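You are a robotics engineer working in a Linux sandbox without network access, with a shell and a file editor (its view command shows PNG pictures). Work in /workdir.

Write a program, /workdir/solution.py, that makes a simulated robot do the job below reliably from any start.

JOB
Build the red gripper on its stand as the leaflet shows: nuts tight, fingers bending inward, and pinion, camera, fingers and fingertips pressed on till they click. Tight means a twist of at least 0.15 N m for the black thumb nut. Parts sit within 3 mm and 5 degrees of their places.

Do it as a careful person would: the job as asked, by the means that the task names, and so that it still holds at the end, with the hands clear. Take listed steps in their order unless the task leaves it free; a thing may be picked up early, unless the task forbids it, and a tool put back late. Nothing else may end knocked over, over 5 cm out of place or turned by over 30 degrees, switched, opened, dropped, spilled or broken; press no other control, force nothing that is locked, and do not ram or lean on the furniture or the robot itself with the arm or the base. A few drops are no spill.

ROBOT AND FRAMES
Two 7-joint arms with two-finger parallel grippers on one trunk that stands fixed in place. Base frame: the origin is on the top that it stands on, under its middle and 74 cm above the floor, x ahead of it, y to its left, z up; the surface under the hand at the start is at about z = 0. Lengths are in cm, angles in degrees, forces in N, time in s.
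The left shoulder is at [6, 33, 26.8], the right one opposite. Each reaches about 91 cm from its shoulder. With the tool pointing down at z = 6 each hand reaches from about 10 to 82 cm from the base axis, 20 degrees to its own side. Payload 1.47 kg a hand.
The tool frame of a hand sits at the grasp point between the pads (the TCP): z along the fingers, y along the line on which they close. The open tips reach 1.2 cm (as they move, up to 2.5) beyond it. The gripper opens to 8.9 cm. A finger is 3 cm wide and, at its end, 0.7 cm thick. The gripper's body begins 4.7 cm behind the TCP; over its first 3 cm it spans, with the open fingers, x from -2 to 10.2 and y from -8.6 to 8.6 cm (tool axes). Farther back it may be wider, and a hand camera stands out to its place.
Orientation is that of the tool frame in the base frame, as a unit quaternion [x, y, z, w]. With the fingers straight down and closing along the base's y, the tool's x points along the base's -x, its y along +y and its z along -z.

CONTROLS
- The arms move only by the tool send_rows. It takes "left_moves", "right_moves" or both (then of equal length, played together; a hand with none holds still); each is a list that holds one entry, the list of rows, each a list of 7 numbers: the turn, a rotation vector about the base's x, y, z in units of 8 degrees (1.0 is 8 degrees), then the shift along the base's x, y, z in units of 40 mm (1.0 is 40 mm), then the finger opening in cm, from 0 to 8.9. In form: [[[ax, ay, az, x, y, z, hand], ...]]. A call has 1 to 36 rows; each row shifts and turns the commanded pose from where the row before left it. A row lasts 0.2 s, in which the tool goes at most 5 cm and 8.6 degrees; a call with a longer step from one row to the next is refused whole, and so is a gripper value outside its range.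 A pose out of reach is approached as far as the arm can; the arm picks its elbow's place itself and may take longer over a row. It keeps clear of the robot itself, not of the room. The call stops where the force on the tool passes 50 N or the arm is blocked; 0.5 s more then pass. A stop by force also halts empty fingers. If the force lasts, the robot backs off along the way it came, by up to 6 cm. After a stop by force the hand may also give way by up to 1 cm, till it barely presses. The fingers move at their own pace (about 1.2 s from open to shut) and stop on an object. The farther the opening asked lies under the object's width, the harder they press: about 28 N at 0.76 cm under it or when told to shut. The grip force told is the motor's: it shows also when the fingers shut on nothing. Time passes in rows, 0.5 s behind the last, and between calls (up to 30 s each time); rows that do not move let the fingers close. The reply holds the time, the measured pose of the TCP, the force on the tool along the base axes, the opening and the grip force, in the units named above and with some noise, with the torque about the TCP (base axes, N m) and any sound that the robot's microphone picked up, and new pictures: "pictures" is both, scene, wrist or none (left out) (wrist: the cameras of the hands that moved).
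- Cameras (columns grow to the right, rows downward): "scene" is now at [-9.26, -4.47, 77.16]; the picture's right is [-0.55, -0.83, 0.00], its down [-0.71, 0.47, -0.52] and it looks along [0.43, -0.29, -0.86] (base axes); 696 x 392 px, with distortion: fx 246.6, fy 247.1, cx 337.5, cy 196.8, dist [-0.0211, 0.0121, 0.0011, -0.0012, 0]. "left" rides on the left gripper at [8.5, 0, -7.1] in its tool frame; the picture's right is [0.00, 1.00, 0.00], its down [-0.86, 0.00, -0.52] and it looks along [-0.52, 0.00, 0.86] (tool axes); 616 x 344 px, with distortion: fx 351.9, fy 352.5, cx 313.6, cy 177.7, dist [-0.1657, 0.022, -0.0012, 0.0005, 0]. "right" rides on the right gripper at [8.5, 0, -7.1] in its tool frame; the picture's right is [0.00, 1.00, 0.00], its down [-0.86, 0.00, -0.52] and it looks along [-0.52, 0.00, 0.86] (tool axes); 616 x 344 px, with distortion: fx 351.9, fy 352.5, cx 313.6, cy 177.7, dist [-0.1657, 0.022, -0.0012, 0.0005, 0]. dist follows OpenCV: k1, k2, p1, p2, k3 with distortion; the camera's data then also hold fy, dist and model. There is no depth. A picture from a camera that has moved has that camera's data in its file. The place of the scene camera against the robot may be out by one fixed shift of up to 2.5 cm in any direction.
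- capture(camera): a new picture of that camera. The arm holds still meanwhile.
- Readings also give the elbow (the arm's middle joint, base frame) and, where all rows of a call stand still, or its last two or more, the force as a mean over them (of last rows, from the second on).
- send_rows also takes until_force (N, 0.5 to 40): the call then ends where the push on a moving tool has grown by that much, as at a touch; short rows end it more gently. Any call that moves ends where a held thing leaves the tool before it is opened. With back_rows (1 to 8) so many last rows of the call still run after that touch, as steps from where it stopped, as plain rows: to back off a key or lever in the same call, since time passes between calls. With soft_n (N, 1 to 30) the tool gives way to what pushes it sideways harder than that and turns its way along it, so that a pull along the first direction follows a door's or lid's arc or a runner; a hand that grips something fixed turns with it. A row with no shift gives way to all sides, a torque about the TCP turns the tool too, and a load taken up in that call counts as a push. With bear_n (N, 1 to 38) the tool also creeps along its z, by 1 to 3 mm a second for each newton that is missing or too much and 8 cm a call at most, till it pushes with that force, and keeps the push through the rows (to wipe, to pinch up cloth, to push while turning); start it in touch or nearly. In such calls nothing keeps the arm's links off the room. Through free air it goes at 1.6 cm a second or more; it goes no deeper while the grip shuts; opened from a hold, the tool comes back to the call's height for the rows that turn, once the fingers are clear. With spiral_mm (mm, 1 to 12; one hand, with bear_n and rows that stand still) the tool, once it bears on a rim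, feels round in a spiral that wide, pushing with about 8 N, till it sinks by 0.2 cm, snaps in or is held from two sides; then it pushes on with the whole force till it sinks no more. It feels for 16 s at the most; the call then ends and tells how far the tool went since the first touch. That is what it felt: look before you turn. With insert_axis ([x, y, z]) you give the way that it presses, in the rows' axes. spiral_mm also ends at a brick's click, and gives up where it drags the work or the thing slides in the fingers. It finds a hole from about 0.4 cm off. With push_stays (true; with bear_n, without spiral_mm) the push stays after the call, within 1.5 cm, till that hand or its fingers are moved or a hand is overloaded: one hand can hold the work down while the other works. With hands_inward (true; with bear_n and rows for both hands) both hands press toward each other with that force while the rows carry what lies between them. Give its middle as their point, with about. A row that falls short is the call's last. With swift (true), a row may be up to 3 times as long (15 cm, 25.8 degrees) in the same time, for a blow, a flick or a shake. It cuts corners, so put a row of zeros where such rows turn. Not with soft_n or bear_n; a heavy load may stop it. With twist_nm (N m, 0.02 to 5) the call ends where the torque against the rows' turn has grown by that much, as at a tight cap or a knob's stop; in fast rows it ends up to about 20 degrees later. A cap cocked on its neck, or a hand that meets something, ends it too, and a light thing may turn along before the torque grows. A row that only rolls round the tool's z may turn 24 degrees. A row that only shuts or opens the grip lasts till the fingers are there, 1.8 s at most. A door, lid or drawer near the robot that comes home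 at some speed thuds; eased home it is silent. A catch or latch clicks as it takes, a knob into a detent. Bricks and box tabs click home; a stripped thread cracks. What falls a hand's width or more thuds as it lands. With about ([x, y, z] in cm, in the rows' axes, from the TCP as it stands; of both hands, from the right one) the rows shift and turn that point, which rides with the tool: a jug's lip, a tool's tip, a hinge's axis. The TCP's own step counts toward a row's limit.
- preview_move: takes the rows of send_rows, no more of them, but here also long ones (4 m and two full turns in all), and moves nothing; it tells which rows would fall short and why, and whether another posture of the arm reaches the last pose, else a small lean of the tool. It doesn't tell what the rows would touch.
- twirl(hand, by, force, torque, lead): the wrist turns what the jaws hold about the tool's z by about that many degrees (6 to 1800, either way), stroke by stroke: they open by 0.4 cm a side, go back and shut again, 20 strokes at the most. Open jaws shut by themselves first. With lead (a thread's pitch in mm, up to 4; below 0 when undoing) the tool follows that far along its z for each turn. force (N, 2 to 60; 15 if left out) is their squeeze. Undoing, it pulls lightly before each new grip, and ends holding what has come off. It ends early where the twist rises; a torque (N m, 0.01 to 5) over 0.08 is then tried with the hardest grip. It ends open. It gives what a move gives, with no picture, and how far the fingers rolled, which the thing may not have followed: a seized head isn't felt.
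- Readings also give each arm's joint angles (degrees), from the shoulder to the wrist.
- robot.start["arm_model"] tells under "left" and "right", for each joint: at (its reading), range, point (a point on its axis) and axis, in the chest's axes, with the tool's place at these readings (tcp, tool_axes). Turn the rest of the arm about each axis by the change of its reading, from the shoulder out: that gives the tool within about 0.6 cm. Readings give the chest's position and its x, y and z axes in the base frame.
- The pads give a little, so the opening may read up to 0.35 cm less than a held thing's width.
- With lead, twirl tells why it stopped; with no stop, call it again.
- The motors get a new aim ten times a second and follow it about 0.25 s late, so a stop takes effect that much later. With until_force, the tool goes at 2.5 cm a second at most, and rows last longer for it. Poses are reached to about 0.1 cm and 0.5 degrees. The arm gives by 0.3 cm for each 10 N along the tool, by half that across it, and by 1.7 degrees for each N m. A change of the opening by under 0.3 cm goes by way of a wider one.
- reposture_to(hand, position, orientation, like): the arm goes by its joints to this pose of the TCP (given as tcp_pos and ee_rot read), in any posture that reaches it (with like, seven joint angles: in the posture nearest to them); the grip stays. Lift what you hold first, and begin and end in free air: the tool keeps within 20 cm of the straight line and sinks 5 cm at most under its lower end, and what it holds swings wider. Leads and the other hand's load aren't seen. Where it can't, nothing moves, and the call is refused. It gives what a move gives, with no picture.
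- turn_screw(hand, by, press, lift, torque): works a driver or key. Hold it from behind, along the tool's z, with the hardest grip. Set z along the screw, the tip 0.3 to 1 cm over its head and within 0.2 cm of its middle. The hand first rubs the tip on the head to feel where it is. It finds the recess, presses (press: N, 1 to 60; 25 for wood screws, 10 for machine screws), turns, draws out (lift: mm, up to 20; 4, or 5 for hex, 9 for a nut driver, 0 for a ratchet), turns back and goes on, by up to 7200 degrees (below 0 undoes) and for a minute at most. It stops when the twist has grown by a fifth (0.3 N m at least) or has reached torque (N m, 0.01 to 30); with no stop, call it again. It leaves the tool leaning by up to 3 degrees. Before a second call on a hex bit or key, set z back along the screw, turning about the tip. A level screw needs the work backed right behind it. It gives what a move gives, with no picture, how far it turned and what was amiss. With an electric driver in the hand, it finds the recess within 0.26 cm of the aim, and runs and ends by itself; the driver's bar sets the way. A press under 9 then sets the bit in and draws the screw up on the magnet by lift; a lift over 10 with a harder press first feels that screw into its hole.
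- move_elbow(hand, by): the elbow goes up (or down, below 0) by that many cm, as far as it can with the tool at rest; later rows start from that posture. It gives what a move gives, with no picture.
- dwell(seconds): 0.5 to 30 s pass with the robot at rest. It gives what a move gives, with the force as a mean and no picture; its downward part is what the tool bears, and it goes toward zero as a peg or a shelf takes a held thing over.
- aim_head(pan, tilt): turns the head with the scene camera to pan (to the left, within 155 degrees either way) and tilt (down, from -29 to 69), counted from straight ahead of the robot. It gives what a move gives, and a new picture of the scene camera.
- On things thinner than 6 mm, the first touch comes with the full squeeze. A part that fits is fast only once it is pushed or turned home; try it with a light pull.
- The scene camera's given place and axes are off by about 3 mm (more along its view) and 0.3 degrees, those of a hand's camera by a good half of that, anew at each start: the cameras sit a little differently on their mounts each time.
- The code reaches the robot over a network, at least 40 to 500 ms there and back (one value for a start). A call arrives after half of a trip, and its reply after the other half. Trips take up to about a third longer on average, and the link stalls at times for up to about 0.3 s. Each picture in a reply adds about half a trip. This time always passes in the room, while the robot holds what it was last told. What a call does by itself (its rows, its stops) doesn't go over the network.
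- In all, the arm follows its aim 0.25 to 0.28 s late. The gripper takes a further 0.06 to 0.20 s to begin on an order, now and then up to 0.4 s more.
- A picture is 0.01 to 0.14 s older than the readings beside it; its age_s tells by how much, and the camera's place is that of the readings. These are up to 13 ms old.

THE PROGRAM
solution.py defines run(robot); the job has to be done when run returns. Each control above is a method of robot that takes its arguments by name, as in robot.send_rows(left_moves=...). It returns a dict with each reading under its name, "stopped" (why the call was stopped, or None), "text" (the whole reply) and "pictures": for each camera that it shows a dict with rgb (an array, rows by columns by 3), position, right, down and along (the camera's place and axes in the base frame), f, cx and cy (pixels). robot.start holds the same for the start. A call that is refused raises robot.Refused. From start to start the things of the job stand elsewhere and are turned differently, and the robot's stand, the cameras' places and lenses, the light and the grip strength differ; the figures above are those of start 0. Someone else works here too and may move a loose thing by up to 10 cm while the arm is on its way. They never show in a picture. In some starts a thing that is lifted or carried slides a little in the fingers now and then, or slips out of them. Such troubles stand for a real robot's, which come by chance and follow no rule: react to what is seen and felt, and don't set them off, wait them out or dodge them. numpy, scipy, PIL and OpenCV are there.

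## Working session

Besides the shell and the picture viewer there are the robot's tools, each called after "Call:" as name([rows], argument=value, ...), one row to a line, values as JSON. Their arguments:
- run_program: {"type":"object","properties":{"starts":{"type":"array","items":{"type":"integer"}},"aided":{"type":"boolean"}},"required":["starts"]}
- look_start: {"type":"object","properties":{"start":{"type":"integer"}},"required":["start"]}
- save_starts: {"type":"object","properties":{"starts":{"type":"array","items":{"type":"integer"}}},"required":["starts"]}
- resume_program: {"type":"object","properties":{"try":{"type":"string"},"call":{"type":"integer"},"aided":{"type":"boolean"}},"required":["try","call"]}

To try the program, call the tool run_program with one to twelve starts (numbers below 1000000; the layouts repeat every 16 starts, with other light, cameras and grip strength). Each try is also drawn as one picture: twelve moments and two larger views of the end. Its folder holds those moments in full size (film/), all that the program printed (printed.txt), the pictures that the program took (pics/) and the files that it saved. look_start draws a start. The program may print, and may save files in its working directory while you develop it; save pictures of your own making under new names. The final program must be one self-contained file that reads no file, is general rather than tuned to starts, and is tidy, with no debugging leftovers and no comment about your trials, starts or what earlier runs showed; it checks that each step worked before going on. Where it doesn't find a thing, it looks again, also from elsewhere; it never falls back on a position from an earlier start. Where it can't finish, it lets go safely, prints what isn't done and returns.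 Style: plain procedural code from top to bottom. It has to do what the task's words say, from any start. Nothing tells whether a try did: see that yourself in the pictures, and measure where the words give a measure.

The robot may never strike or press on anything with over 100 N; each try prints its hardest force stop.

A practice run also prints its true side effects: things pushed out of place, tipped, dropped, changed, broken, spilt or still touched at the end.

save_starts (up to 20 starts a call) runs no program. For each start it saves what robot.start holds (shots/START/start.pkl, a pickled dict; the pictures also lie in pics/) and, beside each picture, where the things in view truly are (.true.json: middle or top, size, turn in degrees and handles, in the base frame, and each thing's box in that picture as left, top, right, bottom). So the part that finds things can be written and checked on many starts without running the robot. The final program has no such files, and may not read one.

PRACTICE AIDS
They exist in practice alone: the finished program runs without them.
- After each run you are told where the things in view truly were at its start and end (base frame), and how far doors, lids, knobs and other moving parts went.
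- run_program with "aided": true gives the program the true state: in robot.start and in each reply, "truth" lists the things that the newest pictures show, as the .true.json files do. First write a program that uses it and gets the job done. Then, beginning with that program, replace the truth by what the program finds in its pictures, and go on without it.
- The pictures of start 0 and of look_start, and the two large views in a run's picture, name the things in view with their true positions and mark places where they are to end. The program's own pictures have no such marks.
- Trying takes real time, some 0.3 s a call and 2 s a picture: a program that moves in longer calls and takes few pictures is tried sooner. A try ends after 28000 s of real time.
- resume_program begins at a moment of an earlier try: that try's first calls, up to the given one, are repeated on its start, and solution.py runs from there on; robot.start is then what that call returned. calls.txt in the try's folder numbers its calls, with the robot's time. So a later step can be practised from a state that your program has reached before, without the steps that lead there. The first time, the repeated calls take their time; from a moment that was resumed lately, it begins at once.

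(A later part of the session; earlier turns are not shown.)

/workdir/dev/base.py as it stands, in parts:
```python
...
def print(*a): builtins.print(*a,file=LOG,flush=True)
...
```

```bash
cd /workdir && grep -E "^(407|408|409|410|411|412|413|415) " runs/031_start213/texts.txt | sed -E 's/left_[a-z_ ]+: [^|]*\| //g' | cut -c1-700; grep -h "twirl {" runs/031_start2*/texts.txt | grep -o "stopped: .*" | sort | uniq -c
```

```text
407 send_rows {'until_force': 4} time: 1363.4 | right_tcp_pos: [22.69, 13.85, 12.27] | right_ee_rot: [0.0, 1.0, 0.0, 0.002] | right_wrist_force: [0.4, 0.8, 0.6] | right_torque: [0.01, 0.02, 0.0] | right_gripper_width: 1.96 | right_grasp_force: 27.9 | right_joint angles: [66.9, 12.7, 3.7, 119.5, -1.4, 47.7, -108.6] | right_elbow: [10.19, -22.09, 54.06] | right joints allow a turn about the tool's z of: [290.0, -70.0] | chest position: [0.0, 0.01, 26.79] | chest axes: [[1.0, 0.0, 0.0], [0.0, 1.0, 0.0], [0.0, 0.0, 1.0]] | head pan, tilt: [0.0, 62.0] | stopped in row 15 (right hand): the force on the tool changed by as much as was asked; the commanded pose now lies on the row's line, as far alon
408 twirl {'hand': 'right', 'by': 1800, 'force': 15, 'torque': 0.22, 'lead': 0.8} time: 1425.8 | right_tcp_pos: [22.65, 13.87, 11.92] | right_ee_rot: [-0.706, 0.708, -0.002, -0.007] | right_wrist_force: [-0.7, 0.4, -0.1] | right_mean force: [-0.05, 0.06, 0.1] | right_torque: [0.04, 0.04, -0.02] | right_gripper_width: 2.95 | right_grasp_force: 0.0 | right_joint angles: [64.1, 13.6, 6.5, 118.8, -1.9, 48.5, 161.9] | right_elbow: [10.63, -21.88, 53.9] | chest position: [0.0, 0.01, 26.79] | chest axes: [[1.0, 0.0, 0.0], [0.0, 1.0, 0.0], [0.0, 0.0, 1.0]] | head pan, tilt: [0.0, 62.0] | fingers rolled: 1170.0 | strokes: 7
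409 twirl {'hand': 'right', 'by': 1800, 'force': 15, 'torque': 0.22, 'lead': 0.8} time: 1485.5 | right_tcp_pos: [22.63, 13.95, 11.72] | right_ee_rot: [0.767, -0.642, 0.0, 0.007] | right_wrist_force: [0.4, 0.2, -0.3] | right_mean force: [0.11, 0.38, -0.53] | right_torque: [-0.01, 0.03, -0.01] | right_gripper_width: 2.95 | right_grasp_force: 0.0 | right_joint angles: [58.6, 14.1, 12.3, 118.9, -3.7, 48.1, 153.0] | right_elbow: [11.49, -22.19, 54.15] | chest position: [0.0, 0.01, 26.79] | chest axes: [[1.0, 0.0, 0.0], [0.0, 1.0, 0.0], [0.0, 0.0, 1.0]] | head pan, tilt: [0.0, 62.0] | fingers rolled: 890.0 | strokes: 6
410 twirl {'hand': 'right', 'by': 1800, 'force': 15, 'torque': 0.22, 'lead': 0.8} time: 1553.2 | right_tcp_pos: [22.65, 13.87, 11.58] | right_ee_rot: [0.338, 0.941, -0.004, -0.002] | right_wrist_force: [0.7, 0.2, -0.5] | right_mean force: [-0.01, 0.11, -0.05] | right_torque: [-0.03, -0.01, 0.01] | right_gripper_width: 2.95 | right_grasp_force: 0.1 | right_joint angles: [30.3, 18.2, 42.2, 119.0, -15.8, 48.9, -58.8] | right_elbow: [15.3, -23.53, 53.7] | chest position: [0.0, 0.01, 26.79] | chest axes: [[1.0, 0.0, 0.0], [0.0, 1.0, 0.0], [0.0, 0.0, 1.0]] | head pan, tilt: [0.0, 62.0] | fingers rolled: 300.0 | strokes: 8
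411 twirl {'hand': 'right', 'by': 1800, 'force': 15, 'torque': 0.22, 'lead': 0.8} time: 1637.0 | right_tcp_pos: [22.61, 13.82, 11.14] | right_ee_rot: [0.358, 0.934, 0.0, 0.0] | right_wrist_force: [0.7, -0.7, 0.0] | right_mean force: [-0.36, 0.01, -0.03] | right_torque: [-0.02, 0.02, -0.03] | right_gripper_width: 3.05 | right_grasp_force: 0.0 | right_joint angles: [44.8, 15.3, 26.7, 120.2, -9.4, 46.5, -60.8] | right_elbow: [13.05, -22.86, 53.63] | chest position: [0.0, 0.01, 26.79] | chest axes: [[1.0, 0.0, 0.0], [0.0, 1.0, 0.0], [0.0, 0.0, 1.0]] | head pan, tilt: [0.0, 62.0] | fingers rolled: 700.0 | strokes: 10
412 twirl {'hand': 'right', 'by': 1800, 'force': 15, 'torque': 0.22, 'lead': 0.8} time: 1723.2 | right_tcp_pos: [22.7, 13.84, 11.03] | right_ee_rot: [0.155, 0.988, -0.001, 0.001] | right_wrist_force: [0.3, -0.2, -0.2] | right_mean force: [0.14, 0.19, -0.44] | right_torque: [0.0, 0.04, -0.02] | right_gripper_width: 2.94 | right_grasp_force: 0.1 | right_joint angles: [29.1, 18.9, 43.5, 119.6, -17.7, 47.9, -79.2] | right_elbow: [15.75, -23.5, 53.17] | chest position: [0.0, 0.01, 26.79] | chest axes: [[1.0, 0.0, 0.0], [0.0, 1.0, 0.0], [0.0, 0.0, 1.0]] | head pan, tilt: [0.0, 62.0] | fingers rolled: 520.0 | strokes: 11
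413 twirl {'hand': 'right', 'by': 1800, 'force': 15, 'torque': 0.22, 'lead': 0.8} time: 1789.1 | right_tcp_pos: [22.64, 13.84, 10.95] | right_ee_rot: [-0.686, 0.727, 0.002, 0.0] | right_wrist_force: [-0.2, -0.7, 0.6] | right_mean force: [0.03, 0.03, -0.31] | right_torque: [-0.01, -0.02, 0.01] | right_gripper_width: 2.94 | right_grasp_force: 0.1 | right_joint angles: [60.3, 14.1, 10.5, 120.3, -3.2, 45.8, 166.0] | right_elbow: [11.18, -22.06, 54.1] | chest position: [0.0, 0.01, 26.79] | chest axes: [[1.0, 0.0, 0.0], [0.0, 1.0, 0.0], [0.0, 0.0, 1.0]] | head pan, tilt: [0.0, 62.0] | fingers rolled: 971.0 | strokes: 7
415 twirl {'hand': 'right', 'by': 1800, 'force': 15, 'torque': 0.22, 'lead': 0.8} time: 1929.3 | right_tcp_pos: [22.69, 13.84, 10.94] | right_ee_rot: [0.304, 0.953, -0.001, 0.004] | right_wrist_force: [-0.3, 0.0, -0.8] | right_mean force: [-0.12, 0.02, -0.48] | right_torque: [0.01, 0.03, 0.02] | right_gripper_width: 2.94 | right_grasp_force: 0.1 | right_joint angles: [30.1, 18.9, 42.5, 119.6, -17.8, 47.9, -61.3] | right_elbow: [15.58, -23.14, 53.27] | chest position: [0.0, 0.01, 26.79] | chest axes: [[1.0, 0.0, 0.0], [0.0, 1.0, 0.0], [0.0, 0.0, 1.0]] | head pan, tilt: [0.0, 62.0] | fingers rolled: 496.0 | strokes: 9
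     39 stopped: the twist at the wrist rose to the torque asked for
```

```bash
cd /workdir && cat > solution.py <<'EOF'
import numpy as np
from scipy.spatial.transform import Rotation

def show(tag, r):
    yaw = np.degrees(np.arctan2(*Rotation.from_quat(r["right_ee_rot"]).as_matrix()[[1, 0], 0]))
    heard = [l for l in r["text"].splitlines() if l.startswith("heard")]
    print(tag, r["time"], "yaw %.1f" % yaw, "z", r["right_tcp_pos"][2], "T", r["right_torque"], "F", r["right_wrist_force"], "w", r["right_gripper_width"], r["right_grasp_force"], "J7", r["right_joint angles"][6], r["stopped"] or "", heard or "", {k: v for k, v in r.items() if "mean" in k and "force" not in k} or "")

def roll(robot, degrees, rows, grip, still=0, **options):
    return robot.send_rows(right_moves=[[[0, 0, -degrees / rows / 8, 0, 0, 0, grip]] * rows + [[0, 0, 0, 0, 0, 0, grip]] * still], **options)

def run(robot):
    show("start", robot.start)
    show("back", roll(robot, -240, 12, 2.95))
    show("shut", roll(robot, 0, 1, 0))
    for k in range(2):
        show("still", roll(robot, 0, 2, 0))
    for k in range(22):
        show("roll", roll(robot, 10, 3, 0, 2))
    show("open", roll(robot, 0, 1, 2.95))
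EOF
```

```text
(no output)
```

Call:
resume_program(try="031_start213", call=409)

```text
start 213: the program ran to its end; ended at 1582 s after 27 calls; force stops 0; side effects: none; picture: runs/032_start213/film.png
truly, at the start (base frame, cm): servo motor middle [47.1, 57.0, 2.5], turned 152.0 degrees; motor driver middle [50.5, 48.9, 1.6], turned 43.0 degrees; spacer sleeve middle [35.1, 27.8, 1.1], turned 84.0 degrees; spacer sleeve middle [34.6, 44.8, 1.1], turned -6.0 degrees; spacer sleeve middle [21.9, 26.1, 1.1], turned -110.0 degrees; spacer sleeve middle [26.4, 22.5, 1.1], turned -105.0 degrees; guide deck middle [47.2, 26.8, 0.8], turned -148.0 degrees; slotted cover middle [15.4, 6.4, 0.7], turned -146.0 degrees; toothed slider middle [55.6, 39.7, 1.6], turned 82.0 degrees; toothed slider middle [4.1, 15.0, 1.6], turned 52.0 degrees; black thumb nut middle [5.5, -16.0, 1.0], turned -26.0 degrees; black thumb nut middle [34.3, 0.5, 1.0], turned 82.0 degrees; black thumb nut middle [21.6, 17.5, 1.0], turned -177.0 degrees; black thumb nut middle [6.3, -8.1, 1.0], turned -110.0 degrees; brass pinion middle [39.7, 16.2, 0.5], turned 37.0 degrees; gripper finger middle [28.4, 28.6, 2.9], turned -175.0 degrees
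truly, at the end (base frame, cm): servo motor middle [30.0, 16.7, 4.9], turned -135.0 degrees; motor driver middle [26.7, 13.5, 4.0], turned 45.0 degrees; spacer sleeve middle [27.0, 9.4, 4.9], turned -55.0 degrees; spacer sleeve middle [35.8, 18.3, 4.9], turned -119.0 degrees; spacer sleeve middle [22.7, 13.8, 4.9], turned -128.0 degrees; guide deck middle [29.3, 16.1, 6.8], turned -135.0 degrees; slotted cover middle [29.2, 16.0, 8.3], turned -135.0 degrees; toothed slider middle [28.9, 14.8, 8.1], turned 45.0 degrees; toothed slider middle [29.7, 17.4, 8.1], turned -135.0 degrees; black thumb nut middle [22.6, 13.9, 9.4], turned 135.0 degrees; black thumb nut middle [35.8, 18.2, 9.4], turned 53.0 degrees; black thumb nut middle [27.0, 9.5, 9.4], turned -40.0 degrees; black thumb nut middle [31.4, 22.6, 9.4], turned -40.0 degrees; brass pinion middle [29.3, 16.0, 7.1], turned 24.0 degrees; gripper finger middle [28.4, 28.6, 2.9], turned -175.0 degrees; rubber fingertip middle [13.8, 24.1, 1.0], turned -91.0 degrees
, -0.01] F [0.9, 0.6, -0.3] w 2.97 0.1 J7 -78.8   
shut 1542.5 yaw 159.4 z 12.53 T [-0.01, -0.01, 0.0] F [0.2, -3.1, -0.3] w 1.96 27.9 J7 -78.7   
still 1543.5 yaw 159.4 z 12.53 T [0.0, 0.0, 0.02] F [-0.8, -2.5, 0.0] w 1.96 27.9 J7 -78.7   
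still 1544.5 yaw 159.4 z 12.53 T [-0.04, 0.0, 0.01] F [0.1, -4.1, 1.0] w 1.96 28.2 J7 -78.7   
roll 1546.1 yaw 149.6 z 12.53 T [-0.14, 0.06, -0.02] F [0.4, -3.5, 0.5] w 1.96 28.2 J7 -69.3   
roll 1547.7 yaw 139.3 z 12.52 T [-0.01, 0.03, 0.0] F [-0.7, -4.6, 0.8] w 1.96 27.2 J7 -59.3   
roll 1549.3 yaw 129.4 z 12.52 T [-0.17, 0.05, -0.03] F [-1.8, -4.4, 0.5] w 1.96 27.8 J7 -49.8   
roll 1550.9 yaw 119.3 z 12.51 T [-0.16, 0.03, 0.02] F [-2.3, -6.9, 1.5] w 1.96 27.8 J7 -39.8   
roll 1552.5 yaw 109.4 z 12.51 T [-0.09, 0.0, -0.01] F [-0.9, -3.9, 0.8] w 1.96 28.2 J7 -30.3   
roll 1554.2 yaw 99.4 z 12.5 T [-0.09, 0.03, 0.02] F [-0.1, -3.2, -0.3] w 1.96 28.4 J7 -20.4   
roll 1555.8 yaw 89.5 z 12.5 T [-0.2, -0.03, 0.03] F [-0.8, -6.4, 0.1] w 1.96 28.4 J7 -10.9   
roll 1557.4 yaw 79.6 z 12.5 T [-0.11, 0.05, 0.01] F [0.1, -5.7, -0.3] w 1.96 27.6 J7 -1.1   
roll 1559.0 yaw 69.3 z 12.5 T [-0.06, 0.03, 0.04] F [0.2, -4.1, 0.8] w 1.96 27.9 J7 8.9   
roll 1560.6 yaw 59.5 z 12.49 T [-0.09, -0.04, 0.0] F [0.2, -3.7, 0.2] w 1.96 28.8 J7 18.2   
roll 1562.2 yaw 49.2 z 12.5 T [-0.07, 0.0, 0.01] F [0.2, -3.3, 0.6] w 1.96 27.7 J7 28.4   
roll 1563.8 yaw 39.7 z 12.49 T [-0.07, 0.04, 0.01] F [-0.2, -1.0, -0.5] w 1.96 28.0 J7 37.6   
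roll 1565.4 yaw 29.5 z 12.49 T [-0.02, 0.01, -0.03] F [0.2, -2.8, 0.3] w 1.96 27.6 J7 47.4   
roll 1567.7 yaw 19.3 z 12.49 T [0.0, 0.01, -0.02] F [0.8, -0.3, -0.1] w 1.96 27.9 J7 57.5   
roll 1569.3 yaw 9.5 z 12.49 T [0.01, 0.03, 0.02] F [-2.0, -2.6, 0.2] w 1.96 27.6 J7 66.9   
roll 1570.9 yaw -0.5 z 12.49 T [0.01, 0.01, -0.02] F [-1.6, -2.4, 0.3] w 1.96 27.8 J7 76.8   
roll 1572.5 yaw -10.6 z 12.5 T [-0.02, 0.0, 0.01] F [-1.7, -3.5, -0.1] w 1.96 28.2 J7 86.4   
roll 1574.1 yaw -20.3 z 12.5 T [0.0, 0.0, 0.02] F [-1.1, -3.4, -0.2] w 1.96 27.9 J7 95.8   
roll 1575.7 yaw -30.4 z 12.5 T [-0.1, -0.01, 0.01] F [-0.1, -4.5, 0.2] w 1.96 27.6 J7 105.2   
roll 1577.3 yaw -40.7 z 12.5 T [-0.12, 0.07, 0.01] F [-1.0, -3.0, 0.2] w 1.96 27.9 J7 115.1   
roll 1579.0 yaw -50.3 z 12.5 T [0.02, 0.0, -0.03] F [0.5, -0.6, 0.6] w 1.96 28.1 J7 124.8   
roll 1580.5 yaw -60.7 z 12.5 T [-0.06, 0.01, -0.02] F [0.3, -2.9, 0.2] w 1.96 27.8 J7 134.7   
open 1582.3 yaw -60.7 z 12.48 T [0.01, -0.03, -0.02] F [0.3, -0.6, 0.2] w 2.96 0.1 J7 134.5
```

```bash
cd /workdir && python3 - <<'EOF'
s=open('solution.py').read()
s=s[:s.index('def run(')]+'''def run(robot):
    show("start", robot.start)
    high = 0
    for stroke in range(5):
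        roll(robot, -240, 12, 2.95)
        show("shut", roll(robot, 0, 1, 0))
        r = roll(robot, 240, 36, 0, twist_nm=0.1)
        show("roll", r)
        if r["stopped"]:
            print(r["text"][-500:])
            for k in range(3):
                show("still", roll(robot, 0, 2, 0))
            for k in range(14):
                show("more", roll(robot, 3, 2, 0, 2))
            break
        roll(robot, 0, 1, 2.95)
    show("open", roll(robot, 0, 1, 2.95))
'''
open('solution.py','w').write(s)
EOF
```

```text
(no output)
```

Call:
resume_program(try="031_start213", call=409)

```text
start 213: the program ran to its end; ended at 1586 s after 25 calls; force stops 0; side effects: none; picture: runs/033_start213/film.png
truly, at the start (base frame, cm): servo motor middle [47.1, 57.0, 2.5], turned 152.0 degrees; motor driver middle [50.5, 48.9, 1.6], turned 43.0 degrees; spacer sleeve middle [35.1, 27.8, 1.1], turned 84.0 degrees; spacer sleeve middle [34.6, 44.8, 1.1], turned -6.0 degrees; spacer sleeve middle [21.9, 26.1, 1.1], turned -110.0 degrees; spacer sleeve middle [26.4, 22.5, 1.1], turned -105.0 degrees; guide deck middle [47.2, 26.8, 0.8], turned -148.0 degrees; slotted cover middle [15.4, 6.4, 0.7], turned -146.0 degrees; toothed slider middle [55.6, 39.7, 1.6], turned 82.0 degrees; toothed slider middle [4.1, 15.0, 1.6], turned 52.0 degrees; black thumb nut middle [5.5, -16.0, 1.0], turned -26.0 degrees; black thumb nut middle [34.3, 0.5, 1.0], turned 82.0 degrees; black thumb nut middle [21.6, 17.5, 1.0], turned -177.0 degrees; black thumb nut middle [6.3, -8.1, 1.0], turned -110.0 degrees; brass pinion middle [39.7, 16.2, 0.5], turned 37.0 degrees; gripper finger middle [28.4, 28.6, 2.9], turned -175.0 degrees
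truly, at the end (base frame, cm): spacer sleeve middle [27.0, 9.4, 4.9], turned -55.0 degrees; spacer sleeve middle [22.7, 13.8, 4.9], turned -128.0 degrees; guide deck middle [29.3, 16.1, 6.8], turned -135.0 degrees; slotted cover middle [29.2, 16.0, 8.3], turned -135.0 degrees; toothed slider middle [28.9, 14.8, 8.1], turned 45.0 degrees; toothed slider middle [29.7, 17.4, 8.1], turned -135.0 degrees; black thumb nut middle [22.6, 13.9, 9.4], turned -41.0 degrees; black thumb nut middle [27.0, 9.5, 9.4], turned -40.0 degrees; black thumb nut middle [31.4, 22.6, 9.4], turned -40.0 degrees; gripper finger middle [28.4, 28.6, 2.9], turned -175.0 degrees; rubber fingertip middle [13.8, 24.1, 1.0], turned -91.0 degrees; gripper finger middle [18.3, -10.9, 2.9], turned -58.0 degrees; rubber fingertip middle [-4.7, -9.7, 1.0], turned -62.0 degrees; palm camera middle [39.0, 39.6, 0.8], turned -119.0 degrees; gripper leaflet middle [52.5, -4.6, 13.3], turned -138.0 degrees
.96 27.9 J7 153.9   
shut 1556.1 yaw 159.3 z 12.56 T [-0.03, 0.0, -0.01] F [-0.7, -3.7, 1.1] w 1.94 27.8 J7 -78.4   
roll 1561.5 yaw 33.6 z 12.53 T [-0.04, 0.0, -0.07] F [-0.6, -1.4, -0.3] w 1.94 27.6 J7 43.5 stopped in row 20 (right hand): the torque grew by the amount asked; the commanded pose is now the measured one  
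 -1.4, -0.3]
right_torque: [-0.04, 0.0, -0.07]
right_gripper_width: 1.94
right_grasp_force: 27.6
right_joint angles: [45.1, 14.1, 26.7, 119.0, -9.0, 48.9, 43.5]
right_elbow: [12.38, -23.04, 54.11]
right joints allow a turn about the tool's z of: [140.0, -250.0]
chest position: [0.0, 0.01, 26.79]
chest axes: [[1.0, 0.0, 0.0], [0.0, 1.0, 0.0], [0.0, 0.0, 1.0]]
head pan, tilt: [0.0, 62.0]
stopped in row 20 (right hand): the torque grew by the amount asked; the commanded pose is now the measured one
still 1562.5 yaw 33.7 z 12.49 T [-0.04, 0.0, -0.04] F [-0.8, 0.3, 0.1] w 1.94 28.0 J7 43.3   
still 1563.5 yaw 33.7 z 12.49 T [0.02, -0.02, -0.03] F [0.5, -0.9, 0.2] w 1.94 27.6 J7 43.3   
still 1564.5 yaw 33.7 z 12.49 T [-0.03, -0.01, -0.01] F [-0.9, -0.8, -0.3] w 1.94 27.7 J7 43.3   
more 1565.9 yaw 30.9 z 12.49 T [-0.01, -0.03, 0.04] F [-0.4, -2.5, 1.3] w 1.94 28.2 J7 46.2   
more 1567.3 yaw 27.8 z 12.49 T [0.0, 0.0, 0.02] F [-0.1, -2.9, 1.2] w 1.94 27.4 J7 49.0   
more 1568.7 yaw 25.0 z 12.49 T [0.04, 0.01, 0.05] F [0.1, 0.3, 0.4] w 1.94 27.8 J7 51.6   
more 1570.1 yaw 21.8 z 12.49 T [-0.06, -0.04, 0.06] F [2.9, -0.1, -0.2] w 1.94 27.9 J7 54.9   
more 1571.5 yaw 18.8 z 12.49 T [-0.01, -0.03, 0.04] F [1.5, 0.0, 0.7] w 1.94 27.6 J7 57.8   
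more 1572.9 yaw 15.7 z 12.49 T [0.05, -0.02, 0.11] F [0.5, 0.2, 0.5] w 1.95 27.7 J7 60.6   
more 1574.3 yaw 12.7 z 12.48 T [0.03, 0.03, 0.08] F [-0.2, 0.1, 0.3] w 1.95 28.0 J7 63.6   
more 1575.7 yaw 9.8 z 12.48 T [-0.04, 0.0, 0.07] F [1.1, -0.2, 0.7] w 1.95 27.9 J7 66.5   
more 1577.1 yaw 6.9 z 12.48 T [-0.06, -0.01, 0.12] F [-0.2, -0.3, 0.4] w 1.95 27.8 J7 69.2   
more 1578.5 yaw 4.0 z 12.48 T [0.06, -0.02, 0.1] F [-0.5, -0.7, 1.0] w 1.95 28.0 J7 72.1   
more 1579.9 yaw 0.9 z 12.48 T [-0.01, 0.01, 0.13] F [-1.1, -0.6, -0.1] w 1.95 27.3 J7 75.1   
more 1581.3 yaw -1.9 z 12.48 T [0.0, -0.02, 0.08] F [-0.2, 0.5, -0.8] w 1.95 27.5 J7 77.8   
more 1582.8 yaw -5.2 z 12.48 T [-0.07, -0.01, 0.1] F [-1.0, -2.4, 1.3] w 2.0 27.8 J7 81.0   
more 1584.2 yaw -8.3 z 12.48 T [-0.03, 0.0, 0.12] F [-0.1, -1.0, 0.1] w 2.0 27.9 J7 83.9   
open 1585.7 yaw -8.3 z 12.47 T [-0.01, 0.07, 0.0] F [-0.4, 0.2, 0.2] w 2.96 0.0 J7 83.9
```

```bash
cd /workdir && ls runs/033_start213 runs/031_start213 | head -60; cat runs/033_start213/printed.txt | head -20 | cut -c1-200; grep -rl "truly" runs --include=*.txt | head
```

```text
runs/031_start213:
calls.txt
cp0_31.pkl
cp10_268.pkl
cp11_292.pkl
cp12_317.pkl
cp13_344.pkl
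cp14_374.pkl
cp15_418.pkl
cp16_455.pkl
cp17_477.pkl
cp18_501.pkl
cp19_539.pkl
cp1_53.pkl
cp2_76.pkl
cp3_100.pkl
cp4_125.pkl
cp5_150.pkl
cp6_175.pkl
cp7_198.pkl
cp8_222.pkl
cp9_246.pkl
film
film.png
log.txt
pics
printed.txt
solution.py
texts.txt
views.pkl
views323.pkl

runs/033_start213:
calls.txt
film
film.png
printed.txt
solution.py
start 1538.1 yaw -80.8 z 12.54 T [0.04, -0.01, -0.01] F [-0.4, 0.2, 0.1] w 2.97 0.0 J7 153.5   
shut 1542.5 yaw 159.4 z 12.53 T [-0.01, -0.01, 0.0] F [0.2, -3.1, -0.3] w 1.96 27.9 J7 -78.7   
roll 1550.3 yaw -80.9 z 12.49 T [0.01, 0.03, 0.02] F [-0.4, -3.5, 0.5] w 1.96 27.9 J7 153.9   
shut 1556.1 yaw 159.3 z 12.56 T [-0.03, 0.0, -0.01] F [-0.7, -3.7, 1.1] w 1.94 27.8 J7 -78.4   
roll 1561.5 yaw 33.6 z 12.53 T [-0.04, 0.0, -0.07] F [-0.6, -1.4, -0.3] w 1.94 27.6 J7 43.5 stopped in row 20 (right hand): the torque grew by the amount asked; the commanded pose is now the measured 
 -1.4, -0.3]
right_torque: [-0.04, 0.0, -0.07]
right_gripper_width: 1.94
right_grasp_force: 27.6
right_joint angles: [45.1, 14.1, 26.7, 119.0, -9.0, 48.9, 43.5]
right_elbow: [12.38, -23.04, 54.11]
right joints allow a turn about the tool's z of: [140.0, -250.0]
chest position: [0.0, 0.01, 26.79]
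chest axes: [[1.0, 0.0, 0.0], [0.0, 1.0, 0.0], [0.0, 0.0, 1.0]]
head pan, tilt: [0.0, 62.0]
stopped in row 20 (right hand): the torque grew by the amount asked; the commanded pose is now the measured one
still 1562.5 yaw 33.7 z 12.49 T [-0.04, 0.0, -0.04] F [-0.8, 0.3, 0.1] w 1.94 28.0 J7 43.3   
still 1563.5 yaw 33.7 z 12.49 T [0.02, -0.02, -0.03] F [0.5, -0.9, 0.2] w 1.94 27.6 J7 43.3   
still 1564.5 yaw 33.7 z 12.49 T [-0.03, -0.01, -0.01] F [-0.9, -0.8, -0.3] w 1.94 27.7 J7 43.3   
more 1565.9 yaw 30.9 z 12.49 T [-0.01, -0.03, 0.04] F [-0.4, -2.5, 1.3] w 1.94 28.2 J7 46.2   
```

```bash
cd /workdir && python3 - <<'EOF'
s=open('solution.py').read()
s=s[:s.index('def run(')]+'''def run(robot):
    show("start", robot.start)
    robot.send_rows(right_moves=[[[0, 0, 0, 0, 0, -0.05, 2.95]] * 4])
    roll(robot, -240, 12, 2.95)
    show("shut", roll(robot, 0, 1, 0))
    show("roll", roll(robot, 240, 24, 0))
    roll(robot, 0, 1, 2.95)
    roll(robot, -240, 12, 2.95)
    show("shut", roll(robot, 0, 1, 0))
    show("roll", roll(robot, 110, 12, 0, 2))
    for k in range(32):
        show("more", roll(robot, 3, 1, 0, 1))
    for k in range(6):
        show("still", roll(robot, 0, 1, 0))
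    show("open", roll(robot, 0, 1, 2.95))
    print(" " * 3000)
'''
open('solution.py','w').write(s)
EOF
```

```text
(no output)
```

Call:
resume_program(try="031_start213", call=409)

```text
start 213: the program ran to its end; ended at 1599 s after 47 calls; force stops 0; side effects: none; picture: runs/034_start213/film.png
truly, at the start (base frame, cm): servo motor middle [47.1, 57.0, 2.5], turned 152.0 degrees; motor driver middle [50.5, 48.9, 1.6], turned 43.0 degrees; spacer sleeve middle [35.1, 27.8, 1.1], turned 84.0 degrees; spacer sleeve middle [34.6, 44.8, 1.1], turned -6.0 degrees; spacer sleeve middle [21.9, 26.1, 1.1], turned -110.0 degrees; spacer sleeve middle [26.4, 22.5, 1.1], turned -105.0 degrees; guide deck middle [47.2, 26.8, 0.8], turned -148.0 degrees; slotted cover middle [15.4, 6.4, 0.7], turned -146.0 degrees; toothed slider middle [55.6, 39.7, 1.6], turned 82.0 degrees; toothed slider middle [4.1, 15.0, 1.6], turned 52.0 degrees; black thumb nut middle [5.5, -16.0, 1.0], turned -26.0 degrees; black thumb nut middle [34.3, 0.5, 1.0], turned 82.0 degrees; black thumb nut middle [21.6, 17.5, 1.0], turned -177.0 degrees; black thumb nut middle [6.3, -8.1, 1.0], turned -110.0 degrees; brass pinion middle [39.7, 16.2, 0.5], turned 37.0 degrees; gripper finger middle [28.4, 28.6, 2.9], turned -175.0 degrees
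truly, at the end (base frame, cm): spacer sleeve middle [27.0, 9.4, 4.9], turned -55.0 degrees; spacer sleeve middle [35.8, 18.3, 4.9], turned -119.0 degrees; spacer sleeve middle [22.7, 13.8, 4.9], turned -128.0 degrees; guide deck middle [29.3, 16.1, 6.8], turned -135.0 degrees; slotted cover middle [29.2, 16.0, 8.3], turned -135.0 degrees; toothed slider middle [28.9, 14.8, 8.1], turned 45.0 degrees; toothed slider middle [29.7, 17.4, 8.1], turned -135.0 degrees; black thumb nut middle [22.6, 13.9, 9.4], turned -42.0 degrees; black thumb nut middle [35.8, 18.2, 9.4], turned 54.0 degrees; black thumb nut middle [27.0, 9.5, 9.4], turned -40.0 degrees; black thumb nut middle [31.4, 22.6, 9.4], turned -40.0 degrees; gripper finger middle [28.4, 28.6, 2.9], turned -175.0 degrees; rubber fingertip middle [13.8, 24.1, 1.0], turned -91.0 degrees; gripper finger middle [18.3, -10.9, 2.9], turned -58.0 degrees; rubber fingertip middle [-4.7, -9.7, 1.0], turned -62.0 degrees; palm camera middle [39.0, 39.6, 0.8], turned -119.0 degrees
```

```bash
cd /workdir; cut -c1-130 runs/034_start213/printed.txt
```

```text
start 1538.1 yaw -80.8 z 12.54 T [0.04, -0.01, -0.01] F [-0.4, 0.2, 0.1] w 2.97 0.0 J7 153.5   
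shut 1543.9 yaw 159.3 z 11.74 T [-0.06, -0.04, 0.01] F [-0.7, -3.3, 0.8] w 1.91 27.9 J7 -76.9   
roll 1550.1 yaw -80.9 z 11.71 T [0.06, -0.02, -0.01] F [0.2, 1.2, -1.6] w 1.91 27.7 J7 154.1   
shut 1556.1 yaw 159.3 z 11.7 T [-0.1, -0.01, 0.0] F [-2.2, -2.4, -0.5] w 1.91 27.6 J7 -76.9   
roll 1560.3 yaw 49.4 z 11.69 T [0.0, -0.02, -0.02] F [-0.6, 2.7, 0.1] w 1.91 28.0 J7 28.7   
more 1561.3 yaw 46.4 z 11.69 T [0.04, -0.02, 0.04] F [0.6, -0.8, -0.3] w 1.91 27.6 J7 31.7   
more 1562.3 yaw 43.4 z 11.69 T [0.07, 0.05, -0.02] F [-0.1, -0.7, 0.0] w 1.91 27.7 J7 34.5   
more 1563.3 yaw 40.4 z 11.69 T [0.0, 0.05, 0.05] F [-1.0, -2.4, -0.1] w 1.91 28.6 J7 37.4   
more 1564.3 yaw 37.3 z 11.69 T [-0.01, 0.03, 0.03] F [1.1, -2.6, 0.9] w 1.91 27.5 J7 40.7   
more 1565.3 yaw 34.4 z 11.69 T [0.04, 0.08, 0.04] F [1.8, -4.8, -0.7] w 1.91 27.6 J7 43.6   
more 1566.3 yaw 31.5 z 11.69 T [0.02, -0.02, 0.09] F [1.6, -3.6, 0.2] w 1.91 28.1 J7 46.4   
more 1567.3 yaw 28.4 z 11.69 T [0.05, 0.08, 0.06] F [1.2, -4.0, -0.3] w 1.91 28.2 J7 49.2   
more 1568.3 yaw 25.4 z 11.7 T [0.06, -0.03, 0.05] F [2.8, 0.3, -0.9] w 1.91 27.8 J7 52.2   
more 1569.3 yaw 22.3 z 11.7 T [-0.03, -0.05, 0.09] F [2.1, -0.4, -0.2] w 1.91 28.2 J7 55.2   
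more 1570.3 yaw 19.3 z 11.7 T [0.01, -0.02, 0.05] F [2.6, -0.3, 0.5] w 1.95 27.8 J7 58.2   
more 1571.3 yaw 16.4 z 11.7 T [0.01, -0.03, 0.12] F [3.5, -0.1, 0.0] w 1.95 27.9 J7 60.9   
more 1572.3 yaw 13.4 z 11.71 T [0.07, -0.01, 0.06] F [2.3, 0.2, 1.2] w 1.95 28.0 J7 63.4   
more 1573.3 yaw 10.6 z 11.71 T [-0.02, -0.07, 0.13] F [2.8, -1.0, -0.1] w 1.95 27.8 J7 66.4   
more 1574.3 yaw 7.7 z 11.71 T [0.01, -0.01, 0.22] F [1.6, -3.9, 0.3] w 1.95 28.1 J7 69.3   
more 1575.3 yaw 4.4 z 11.71 T [-0.05, -0.06, 0.14] F [0.8, -4.4, 0.7] w 1.95 27.9 J7 72.6   
more 1576.3 yaw 1.8 z 11.71 T [-0.02, 0.03, 0.14] F [0.8, -4.6, 0.0] w 1.95 28.4 J7 75.0   
more 1577.3 yaw -1.5 z 11.72 T [0.07, -0.04, 0.13] F [2.4, -5.9, -0.2] w 1.95 27.9 J7 78.1   
more 1578.3 yaw -4.8 z 11.73 T [-0.04, -0.04, 0.17] F [1.7, -4.3, 0.2] w 2.01 27.9 J7 81.3   
more 1579.3 yaw -7.3 z 11.74 T [-0.12, -0.02, 0.09] F [1.4, -4.7, -0.2] w 2.01 27.9 J7 84.1   
more 1580.3 yaw -10.6 z 11.72 T [0.04, -0.03, 0.06] F [0.8, -4.5, -0.6] w 2.01 28.3 J7 86.7   
more 1581.3 yaw -13.7 z 11.73 T [-0.03, -0.02, 0.02] F [0.7, -2.0, -0.3] w 2.01 28.0 J7 89.8   
more 1582.3 yaw -16.4 z 11.75 T [0.0, 0.0, 0.05] F [-0.1, -2.7, -0.9] w 2.01 28.1 J7 92.5   
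more 1583.3 yaw -19.6 z 11.75 T [-0.02, -0.01, -0.02] F [-2.1, -0.2, 0.4] w 1.95 28.1 J7 95.5   
more 1584.3 yaw -22.5 z 11.76 T [-0.01, -0.01, 0.02] F [-0.2, 0.0, 0.5] w 1.95 28.0 J7 98.2   
more 1585.4 yaw -25.5 z 11.77 T [0.01, 0.06, 0.05] F [-0.2, -3.0, 0.8] w 1.9 27.8 J7 101.1   
more 1586.4 yaw -28.4 z 11.77 T [-0.05, 0.02, 0.17] F [-2.5, -1.0, 0.7] w 1.97 28.0 J7 103.8   
more 1587.4 yaw -31.4 z 11.77 T [0.09, 0.01, 0.1] F [0.0, -2.0, 0.3] w 1.97 28.1 J7 106.6   
more 1588.4 yaw -34.3 z 11.78 T [-0.03, 0.02, 0.16] F [-1.1, -3.7, -0.6] w 1.97 28.0 J7 109.4   
more 1589.4 yaw -37.3 z 11.78 T [-0.07, 0.08, 0.14] F [-1.3, -3.4, -0.5] w 2.0 28.1 J7 112.3   
more 1590.4 yaw -40.2 z 11.78 T [0.1, -0.01, 0.13] F [-1.8, -1.1, 0.6] w 2.0 27.9 J7 114.9   
more 1591.4 yaw -43.4 z 11.79 T [-0.01, 0.01, 0.09] F [-2.1, -1.1, -0.7] w 2.0 27.9 J7 118.1   
more 1592.4 yaw -46.5 z 11.79 T [0.04, -0.04, 0.07] F [-2.1, -1.4, -0.5] w 2.0 27.7 J7 120.9   
still 1593.2 yaw -46.5 z 11.79 T [-0.02, 0.02, 0.0] F [-2.8, -1.7, -0.7] w 2.0 28.0 J7 121.0   
still 1594.0 yaw -46.5 z 11.79 T [0.05, 0.0, 0.03] F [-2.5, -1.1, 0.2] w 2.0 28.4 J7 121.0   
still 1594.8 yaw -46.7 z 11.79 T [-0.04, 0.05, -0.05] F [-2.8, -1.9, -0.1] w 2.0 28.1 J7 121.0   
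still 1595.6 yaw -46.7 z 11.79 T [0.02, 0.0, 0.04] F [-2.2, -1.4, -0.1] w 2.0 27.2 J7 121.0   
still 1596.4 yaw -46.7 z 11.79 T [0.03, 0.03, -0.02] F [-2.1, -1.7, 0.3] w 2.0 27.2 J7 121.0   
still 1597.2 yaw -46.7 z 11.79 T [0.04, 0.0, -0.01] F [-3.2, -2.1, -0.5] w 2.0 27.5 J7 121.0   
open 1599.2 yaw -46.7 z 11.71 T [0.02, -0.01, 0.01] F [0.1, -0.4, -0.4] w 2.99 0.1 J7 121.1   
                                                                                                                                  
```

```bash
cd /workdir
python3 - <<'EOF'
s=open('solution.py').read()
s=s[:s.index('def run(')]+'''def run(robot):
    show("start", robot.start)
    robot.send_rows(right_moves=[[[0, 0, 0, 0, 0, -0.05, 2.95]] * 4])
    roll(robot, -240, 12, 2.95)
    show("shut", roll(robot, 0, 1, 0))
    show("roll", roll(robot, 240, 24, 0))
    roll(robot, 0, 1, 2.95)
    roll(robot, -240, 12, 2.95)
    show("shut", roll(robot, 0, 1, 0))
    show("roll", roll(robot, 90, 12, 0, 6))
    for limit in (0.06, 0.09, 0.12, 0.15, 0.15, 0.18, 0.18, 0.21, 0.24):
        r = roll(robot, 40, 30, 0, twist_nm=limit)
        show("twist %.2f" % limit, r)
        show("   still", roll(robot, 0, 8, 0))
        if r["right_joint angles"][6] > 125:
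            break
    show("open", roll(robot, 0, 1, 2.95))
    print(" " * 3000)
'''
open('solution.py','w').write(s)
EOF
```

```text
(no output)
```

Call:
resume_program(try="031_start213", call=409)

```text
start 213: the program ran to its end; ended at 1624 s after 27 calls; force stops 0; side effects: none; picture: runs/035_start213/film.png
truly, at the start (base frame, cm): servo motor middle [47.1, 57.0, 2.5], turned 152.0 degrees; motor driver middle [50.5, 48.9, 1.6], turned 43.0 degrees; spacer sleeve middle [35.1, 27.8, 1.1], turned 84.0 degrees; spacer sleeve middle [34.6, 44.8, 1.1], turned -6.0 degrees; spacer sleeve middle [21.9, 26.1, 1.1], turned -110.0 degrees; spacer sleeve middle [26.4, 22.5, 1.1], turned -105.0 degrees; guide deck middle [47.2, 26.8, 0.8], turned -148.0 degrees; slotted cover middle [15.4, 6.4, 0.7], turned -146.0 degrees; toothed slider middle [55.6, 39.7, 1.6], turned 82.0 degrees; toothed slider middle [4.1, 15.0, 1.6], turned 52.0 degrees; black thumb nut middle [5.5, -16.0, 1.0], turned -26.0 degrees; black thumb nut middle [34.3, 0.5, 1.0], turned 82.0 degrees; black thumb nut middle [21.6, 17.5, 1.0], turned -177.0 degrees; black thumb nut middle [6.3, -8.1, 1.0], turned -110.0 degrees; brass pinion middle [39.7, 16.2, 0.5], turned 37.0 degrees; gripper finger middle [28.4, 28.6, 2.9], turned -175.0 degrees
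truly, at the end (base frame, cm): spacer sleeve middle [27.0, 9.5, 4.9], turned -55.0 degrees; spacer sleeve middle [35.8, 18.3, 4.9], turned -119.0 degrees; spacer sleeve middle [22.7, 13.8, 4.9], turned -128.0 degrees; guide deck middle [29.3, 16.1, 6.8], turned -135.0 degrees; slotted cover middle [29.2, 16.0, 8.3], turned -135.0 degrees; toothed slider middle [28.9, 14.8, 8.1], turned 45.0 degrees; toothed slider middle [29.7, 17.4, 8.1], turned -135.0 degrees; black thumb nut middle [22.6, 13.9, 9.4], turned -43.0 degrees; black thumb nut middle [35.8, 18.2, 9.4], turned 54.0 degrees; black thumb nut middle [27.0, 9.5, 9.4], turned -40.0 degrees; black thumb nut middle [31.4, 22.6, 9.4], turned -40.0 degrees; gripper finger middle [28.4, 28.6, 2.9], turned -175.0 degrees; rubber fingertip middle [13.8, 24.1, 1.0], turned -91.0 degrees; gripper finger middle [18.3, -10.9, 2.9], turned -58.0 degrees; rubber fingertip middle [-4.7, -9.7, 1.0], turned -62.0 degrees; palm camera middle [39.0, 39.6, 0.8], turned -119.0 degrees
```

```bash
cd /workdir; cut -c1-175 runs/035_start213/printed.txt
```

```text
start 1538.1 yaw -80.8 z 12.54 T [0.04, -0.01, -0.01] F [-0.4, 0.2, 0.1] w 2.97 0.0 J7 153.5   
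shut 1543.9 yaw 159.4 z 11.68 T [0.0, 0.01, -0.01] F [-1.3, -3.2, 0.6] w 1.91 27.9 J7 -77.1   
roll 1550.1 yaw -80.8 z 11.66 T [0.04, -0.01, -0.01] F [0.5, 2.2, -2.1] w 1.91 27.7 J7 154.0   
shut 1556.1 yaw 159.3 z 11.68 T [-0.06, -0.02, 0.0] F [-1.8, -3.5, 0.6] w 1.91 27.6 J7 -77.1   
roll 1560.3 yaw 69.2 z 11.67 T [-0.06, 0.0, -0.02] F [-4.4, 0.8, 0.1] w 1.91 28.0 J7 9.4   
twist 0.06 1568.1 yaw 47.1 z 11.67 T [-0.03, -0.06, -0.04] F [0.6, -1.6, 0.4] w 1.91 27.6 J7 30.7 stopped in row 18 (right hand): the torque grew by the amount asked; the comm
   still 1570.3 yaw 47.2 z 11.67 T [0.0, 0.0, -0.02] F [-0.2, -0.6, 0.1] w 1.91 28.8 J7 30.8   
twist 0.09 1574.5 yaw 36.4 z 11.67 T [0.11, 0.0, -0.04] F [0.1, -0.4, 0.7] w 1.91 28.2 J7 41.0 stopped in row 10 (right hand): the torque grew by the amount asked; the command
   still 1576.7 yaw 36.5 z 11.67 T [0.06, 0.05, 0.0] F [0.4, -0.2, 0.5] w 1.91 27.9 J7 40.8   
twist 0.12 1580.7 yaw 25.7 z 11.67 T [-0.02, 0.04, -0.1] F [-0.6, 0.0, 0.2] w 1.91 27.7 J7 51.1 stopped in row 10 (right hand): the torque grew by the amount asked; the comman
   still 1582.9 yaw 25.9 z 11.67 T [-0.04, 0.01, 0.0] F [0.2, 0.3, 0.0] w 1.91 27.8 J7 51.0   
twist 0.15 1585.5 yaw 19.8 z 11.66 T [0.06, 0.08, 0.02] F [-0.1, -0.9, 0.6] w 1.91 27.8 J7 56.8 stopped in row 7 (right hand): the torque grew by the amount asked; the command
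   still 1587.8 yaw 19.8 z 11.67 T [0.01, 0.0, 0.01] F [0.8, -0.6, -0.1] w 1.91 28.0 J7 56.8   
twist 0.15 1589.0 yaw 17.9 z 11.66 T [0.03, 0.05, -0.02] F [0.3, 0.0, 0.1] w 1.91 28.2 J7 58.5 stopped in row 3 (right hand): the torque grew by the amount asked; the commande
   still 1591.2 yaw 17.9 z 11.66 T [0.01, 0.04, 0.02] F [0.2, 0.1, 1.2] w 1.91 28.2 J7 58.5   
twist 0.18 1594.5 yaw 9.4 z 11.66 T [0.05, 0.02, -0.04] F [0.1, -0.4, -0.2] w 1.97 28.5 J7 66.6 stopped in row 8 (right hand): the torque grew by the amount asked; the command
   still 1596.7 yaw 9.6 z 11.66 T [-0.07, -0.01, 0.03] F [0.1, 1.1, -0.1] w 1.97 27.7 J7 66.4   
twist 0.18 1598.5 yaw 6.0 z 11.66 T [-0.03, 0.02, -0.01] F [-0.2, 0.1, 0.3] w 1.97 27.8 J7 69.8 stopped in row 4 (right hand): the torque grew by the amount asked; the command
   still 1600.7 yaw 6.2 z 11.66 T [-0.04, -0.02, 0.07] F [-0.6, -1.3, 1.7] w 1.97 27.8 J7 69.7   
twist 0.21 1609.2 yaw -33.2 z 11.62 T [0.05, 0.03, 0.11] F [-1.6, 0.8, -0.1] w 1.97 27.7 J7 108.0   
   still 1611.5 yaw -33.4 z 11.62 T [0.05, -0.01, 0.04] F [-2.1, -0.7, -0.1] w 1.97 28.0 J7 108.1   
twist 0.24 1620.0 yaw -73.2 z 11.6 T [-0.03, 0.0, 0.13] F [-2.8, -1.0, -0.6] w 2.0 27.4 J7 146.5   
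   still 1622.3 yaw -73.3 z 11.6 T [-0.01, 0.09, 0.04] F [-3.1, -1.5, -0.5] w 2.0 28.2 J7 146.5   
open 1623.8 yaw -73.7 z 11.68 T [0.0, -0.01, 0.0] F [1.7, 0.0, 0.0] w 2.89 0.1 J7 147.3   
                                                                                                                                                                               
```

```bash
cd /workdir
grep -h "twirl" runs/0*/texts.txt 2>/dev/null | grep -o "stopped: .*" | cut -c1-200 | sort | uniq -c; grep -n "re\.\(findall\|search\|match\)" src/*.py; grep -n "^import\|^from" src/*.py; for d in runs/031_* runs/023_* runs/022_*; do echo -n "$d "; grep -o "grasp_force: [0-9.]*" $d/texts.txt | awk '$2>20{s+=$2;n++}END{printf "%.1f\n", s/n}'; done | awk '{printf "%s ", $2}'; cat dev/ed.py
```

```text
      1 stopped: it turns too hard, or the strokes slip, at about 0.20 N m
      1 stopped: it turns too hard, or the strokes slip, at about 0.21 N m
      2 stopped: the arm has no room for the strokes
      1 stopped: the grip shut on nothing
    124 stopped: the twist at the wrist rose to the torque asked for
src/65_work.py:503:        if "torque asked" in reason or any(float(twist) > 0.85 * NUT_TORQUE for twist in re.findall(r"([\d.]+) N m", reason)):
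src/10_geom.py:1:import re
src/10_geom.py:2:from itertools import product
src/10_geom.py:3:from types import SimpleNamespace
src/10_geom.py:5:import cv2
src/10_geom.py:6:import numpy as np
src/10_geom.py:7:from scipy.sparse.csgraph import dijkstra
src/10_geom.py:8:from scipy.spatial import ConvexHull
src/10_geom.py:9:from scipy.spatial.transform import Rotation
27.9 27.9 27.9 27.8 27.8 27.9 27.6 23.9 23.9 27.9 27.8 27.6 27.9 27.8 27.9 27.6 27.9 22.9 27.9 27.9 27.0 27.8 27.8 27.9 27.9 27.9 27.9 27.9 27.9 27.8 27.9 26.9 27.9 26.8 27.9 27.8 def sub(path, old, new, count=1):
    path='/workdir/src/'+path; s=open(path).read()
    assert s.count(old)>=1, (path, old)
    assert count!=1 or s.count(old)==1, (path, old, s.count(old))
    open(path,'w').write(s.replace(old,new))
W='65_work.py'
```

```bash
cd /workdir && grep -H "twirl" runs/0*/texts.txt 2>/dev/null | grep -E "no room|on nothing|too hard" | sed -E 's/left_[a-z_ ]+: [^|]*\| //g' | cut -c1-60,400-900; for d in runs/031_* runs/023_* runs/022_*; do echo -n "$d "; grep -o "grasp_force: [0-9.]*" $d/texts.txt | awk '$2>20{s+=$2;n++}END{printf "%.1f\n", s/n}'; done | awk '$2<27.5'; grep -h twirl runs/031_start215/log.txt runs/031_start216/log.txt | grep -v STOP | cut -c1-110
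```

```text
runs/016_start2/texts.txt:376 twirl {'hand': 'left', 'by': 1, -3.6, -4.7, 99.3, -0.2, 84.0, 0.4] | right_elbow: [5.32, -36.2, 56.12] | chest position: [-0.01, 0.01, 26.8] | chest axes: [[1.0, 0.0, 0.0], [0.0, 1.0, 0.0], [0.0, 0.0, 1.0]] | head pan, tilt: [0.0, 62.1] | fingers rolled: 50.0 | strokes: 1 | stopped: the grip shut on nothing
runs/022_start31/texts.txt:298 twirl {'hand': 'right', 'by':.6, 17.8, 125.2, -4.5, 45.7, 137.0] | right_elbow: [11.41, -25.02, 55.22] | chest position: [0.04, 0.01, 26.81] | chest axes: [[1.0, 0.0, 0.0], [0.0, 1.0, 0.0], [0.0, 0.0, 1.0]] | head pan, tilt: [-0.1, 62.0] | fingers rolled: 140.0 | strokes: 3 | stopped: it turns too hard, or the strokes slip, at about 0.21 N m
runs/023_start32/texts.txt:297 twirl {'hand': 'right', 'by':5.7, -20.8, 47.4, 151.6, 22.7, 45.7, 164.7] | right_elbow: [9.16, -25.65, 55.46] | chest position: [-0.0, -0.01, 26.8] | chest axes: [[1.0, 0.0, 0.0], [0.0, 1.0, 0.0], [0.0, 0.0, 1.0]] | head pan, tilt: [0.0, 62.0] | fingers rolled: 140.0 | strokes: 3 | stopped: it turns too hard, or the strokes slip, at about 0.20 N m
runs/023_start35/texts.txt:374 twirl {'hand': 'right', 'by':176.3] | right_elbow: [-14.92, -12.54, 31.74] | chest position: [0.01, 0.0, 26.81] | chest axes: [[1.0, 0.0, 0.0], [0.0, 1.0, 0.0], [0.0, 0.0, 1.0]] | head pan, tilt: [0.0, 62.1] | fingers rolled: 2.0 | strokes: 5 | stopped: the arm has no room for the strokes
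runs/023_start35/texts.txt:375 twirl {'hand': 'right', 'by':76.2] | right_elbow: [-14.92, -12.54, 31.74] | chest position: [0.01, 0.0, 26.81] | chest axes: [[1.0, 0.0, 0.0], [0.0, 1.0, 0.0], [0.0, 0.0, 1.0]] | head pan, tilt: [0.0, 62.1] | fingers rolled: 2.0 | strokes: 5 | stopped: the arm has no room for the strokes
runs/031_start215 23.9
runs/031_start216 23.9
runs/023_start33 22.9
runs/023_start36 27.0
runs/022_start24 26.9
runs/022_start27 26.8
808 #337   twirl [35.747 18.408 11.968] ((fingers rolled: 1130.0 strokes: 7) {'stopped': None, 'fingers rolled
868 #338   twirl [35.797 18.378 11.708] ((fingers rolled: 900.0 strokes: 6) {'stopped': None, 'fingers rolled'
893 #339   twirl [35.797 18.378 11.678] ((fingers rolled: 134.0 strokes: 3 stopped: the twist at the wrist ros
998 #362   twirl [27.028  9.618 12.146] ((fingers rolled: 1030.0 strokes: 7) {'stopped': None, 'fingers rolled
1057 #363   twirl [27.018  9.648 11.886] ((fingers rolled: 900.0 strokes: 6) {'stopped': None, 'fingers rolled
1101 #364   twirl [27.018  9.658 11.776] ((fingers rolled: 387.0 strokes: 5 stopped: the twist at the wrist ro
1213 #390   twirl [31.398 22.808 11.808] ((fingers rolled: 1200.0 strokes: 7) {'stopped': None, 'fingers rolle
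1273 #391   twirl [31.388 22.848 11.418] ((fingers rolled: 900.0 strokes: 6) {'stopped': None, 'fingers rolled
1306 #392   twirl [31.408 22.708 11.348] ((fingers rolled: 86.0 strokes: 4 stopped: the twist at the wrist ros
1409 #415   twirl [22.738 13.925 12.138] ((fingers rolled: 1000.0 strokes: 7) {'stopped': None, 'fingers rolle
1478 #416   twirl [22.628 13.995 11.808] ((fingers rolled: 1080.0 strokes: 7) {'stopped': None, 'fingers rolle
1502 #417   twirl [22.688 14.085 11.728] ((fingers rolled: 110.0 strokes: 3 stopped: the twist at the wrist ro
698 #342   twirl [35.64  18.236 11.967] ((fingers rolled: 1160.0 strokes: 7) {'stopped': None, 'fingers rolled
758 #343   twirl [35.59  18.266 11.777] ((fingers rolled: 900.0 strokes: 6) {'stopped': None, 'fingers rolled'
794 #344   twirl [35.57  18.266 11.657] ((fingers rolled: 110.0 strokes: 4 stopped: the twist at the wrist ros
892 #370   twirl [26.831  9.496 11.887] ((fingers rolled: 1050.0 strokes: 7) {'stopped': None, 'fingers rolled
962 #371   twirl [26.821  9.516 11.587] ((fingers rolled: 1070.0 strokes: 7) {'stopped': None, 'fingers rolled
985 #372   twirl [26.841  9.486 11.577] ((fingers rolled: 48.0 strokes: 2 stopped: the twist at the wrist rose
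1113 #409   twirl [31.25  22.605 11.906] ((fingers rolled: 1190.0 strokes: 7) {'stopped': None, 'fingers rolle
1173 #410   twirl [31.25  22.655 11.646] ((fingers rolled: 890.0 strokes: 6) {'stopped': None, 'fingers rolled
1235 #411   twirl [31.26  22.655 11.386] ((fingers rolled: 650.0 strokes: 6) {'stopped': None, 'fingers rolled
1265 #412   twirl [31.26  22.645 11.366] ((fingers rolled: 232.0 strokes: 4 stopped: the twist at the wrist ro
1366 #437   twirl [22.47  13.876 11.856] ((fingers rolled: 990.0 strokes: 7) {'stopped': None, 'fingers rolled
1435 #438   twirl [22.45  13.946 11.516] ((fingers rolled: 1080.0 strokes: 7) {'stopped': None, 'fingers rolle
1494 #439   twirl [22.47  13.846 11.346] ((fingers rolled: 349.0 strokes: 7) {'stopped': None, 'fingers rolled
1569 #440   twirl [22.36  13.906 11.176] ((fingers rolled: 539.0 strokes: 10) {'stopped': None, 'fingers rolle
1642 #441   twirl [22.45  13.876 10.956] ((fingers rolled: 764.0 strokes: 7 stopped: the twist at the wrist ro
```

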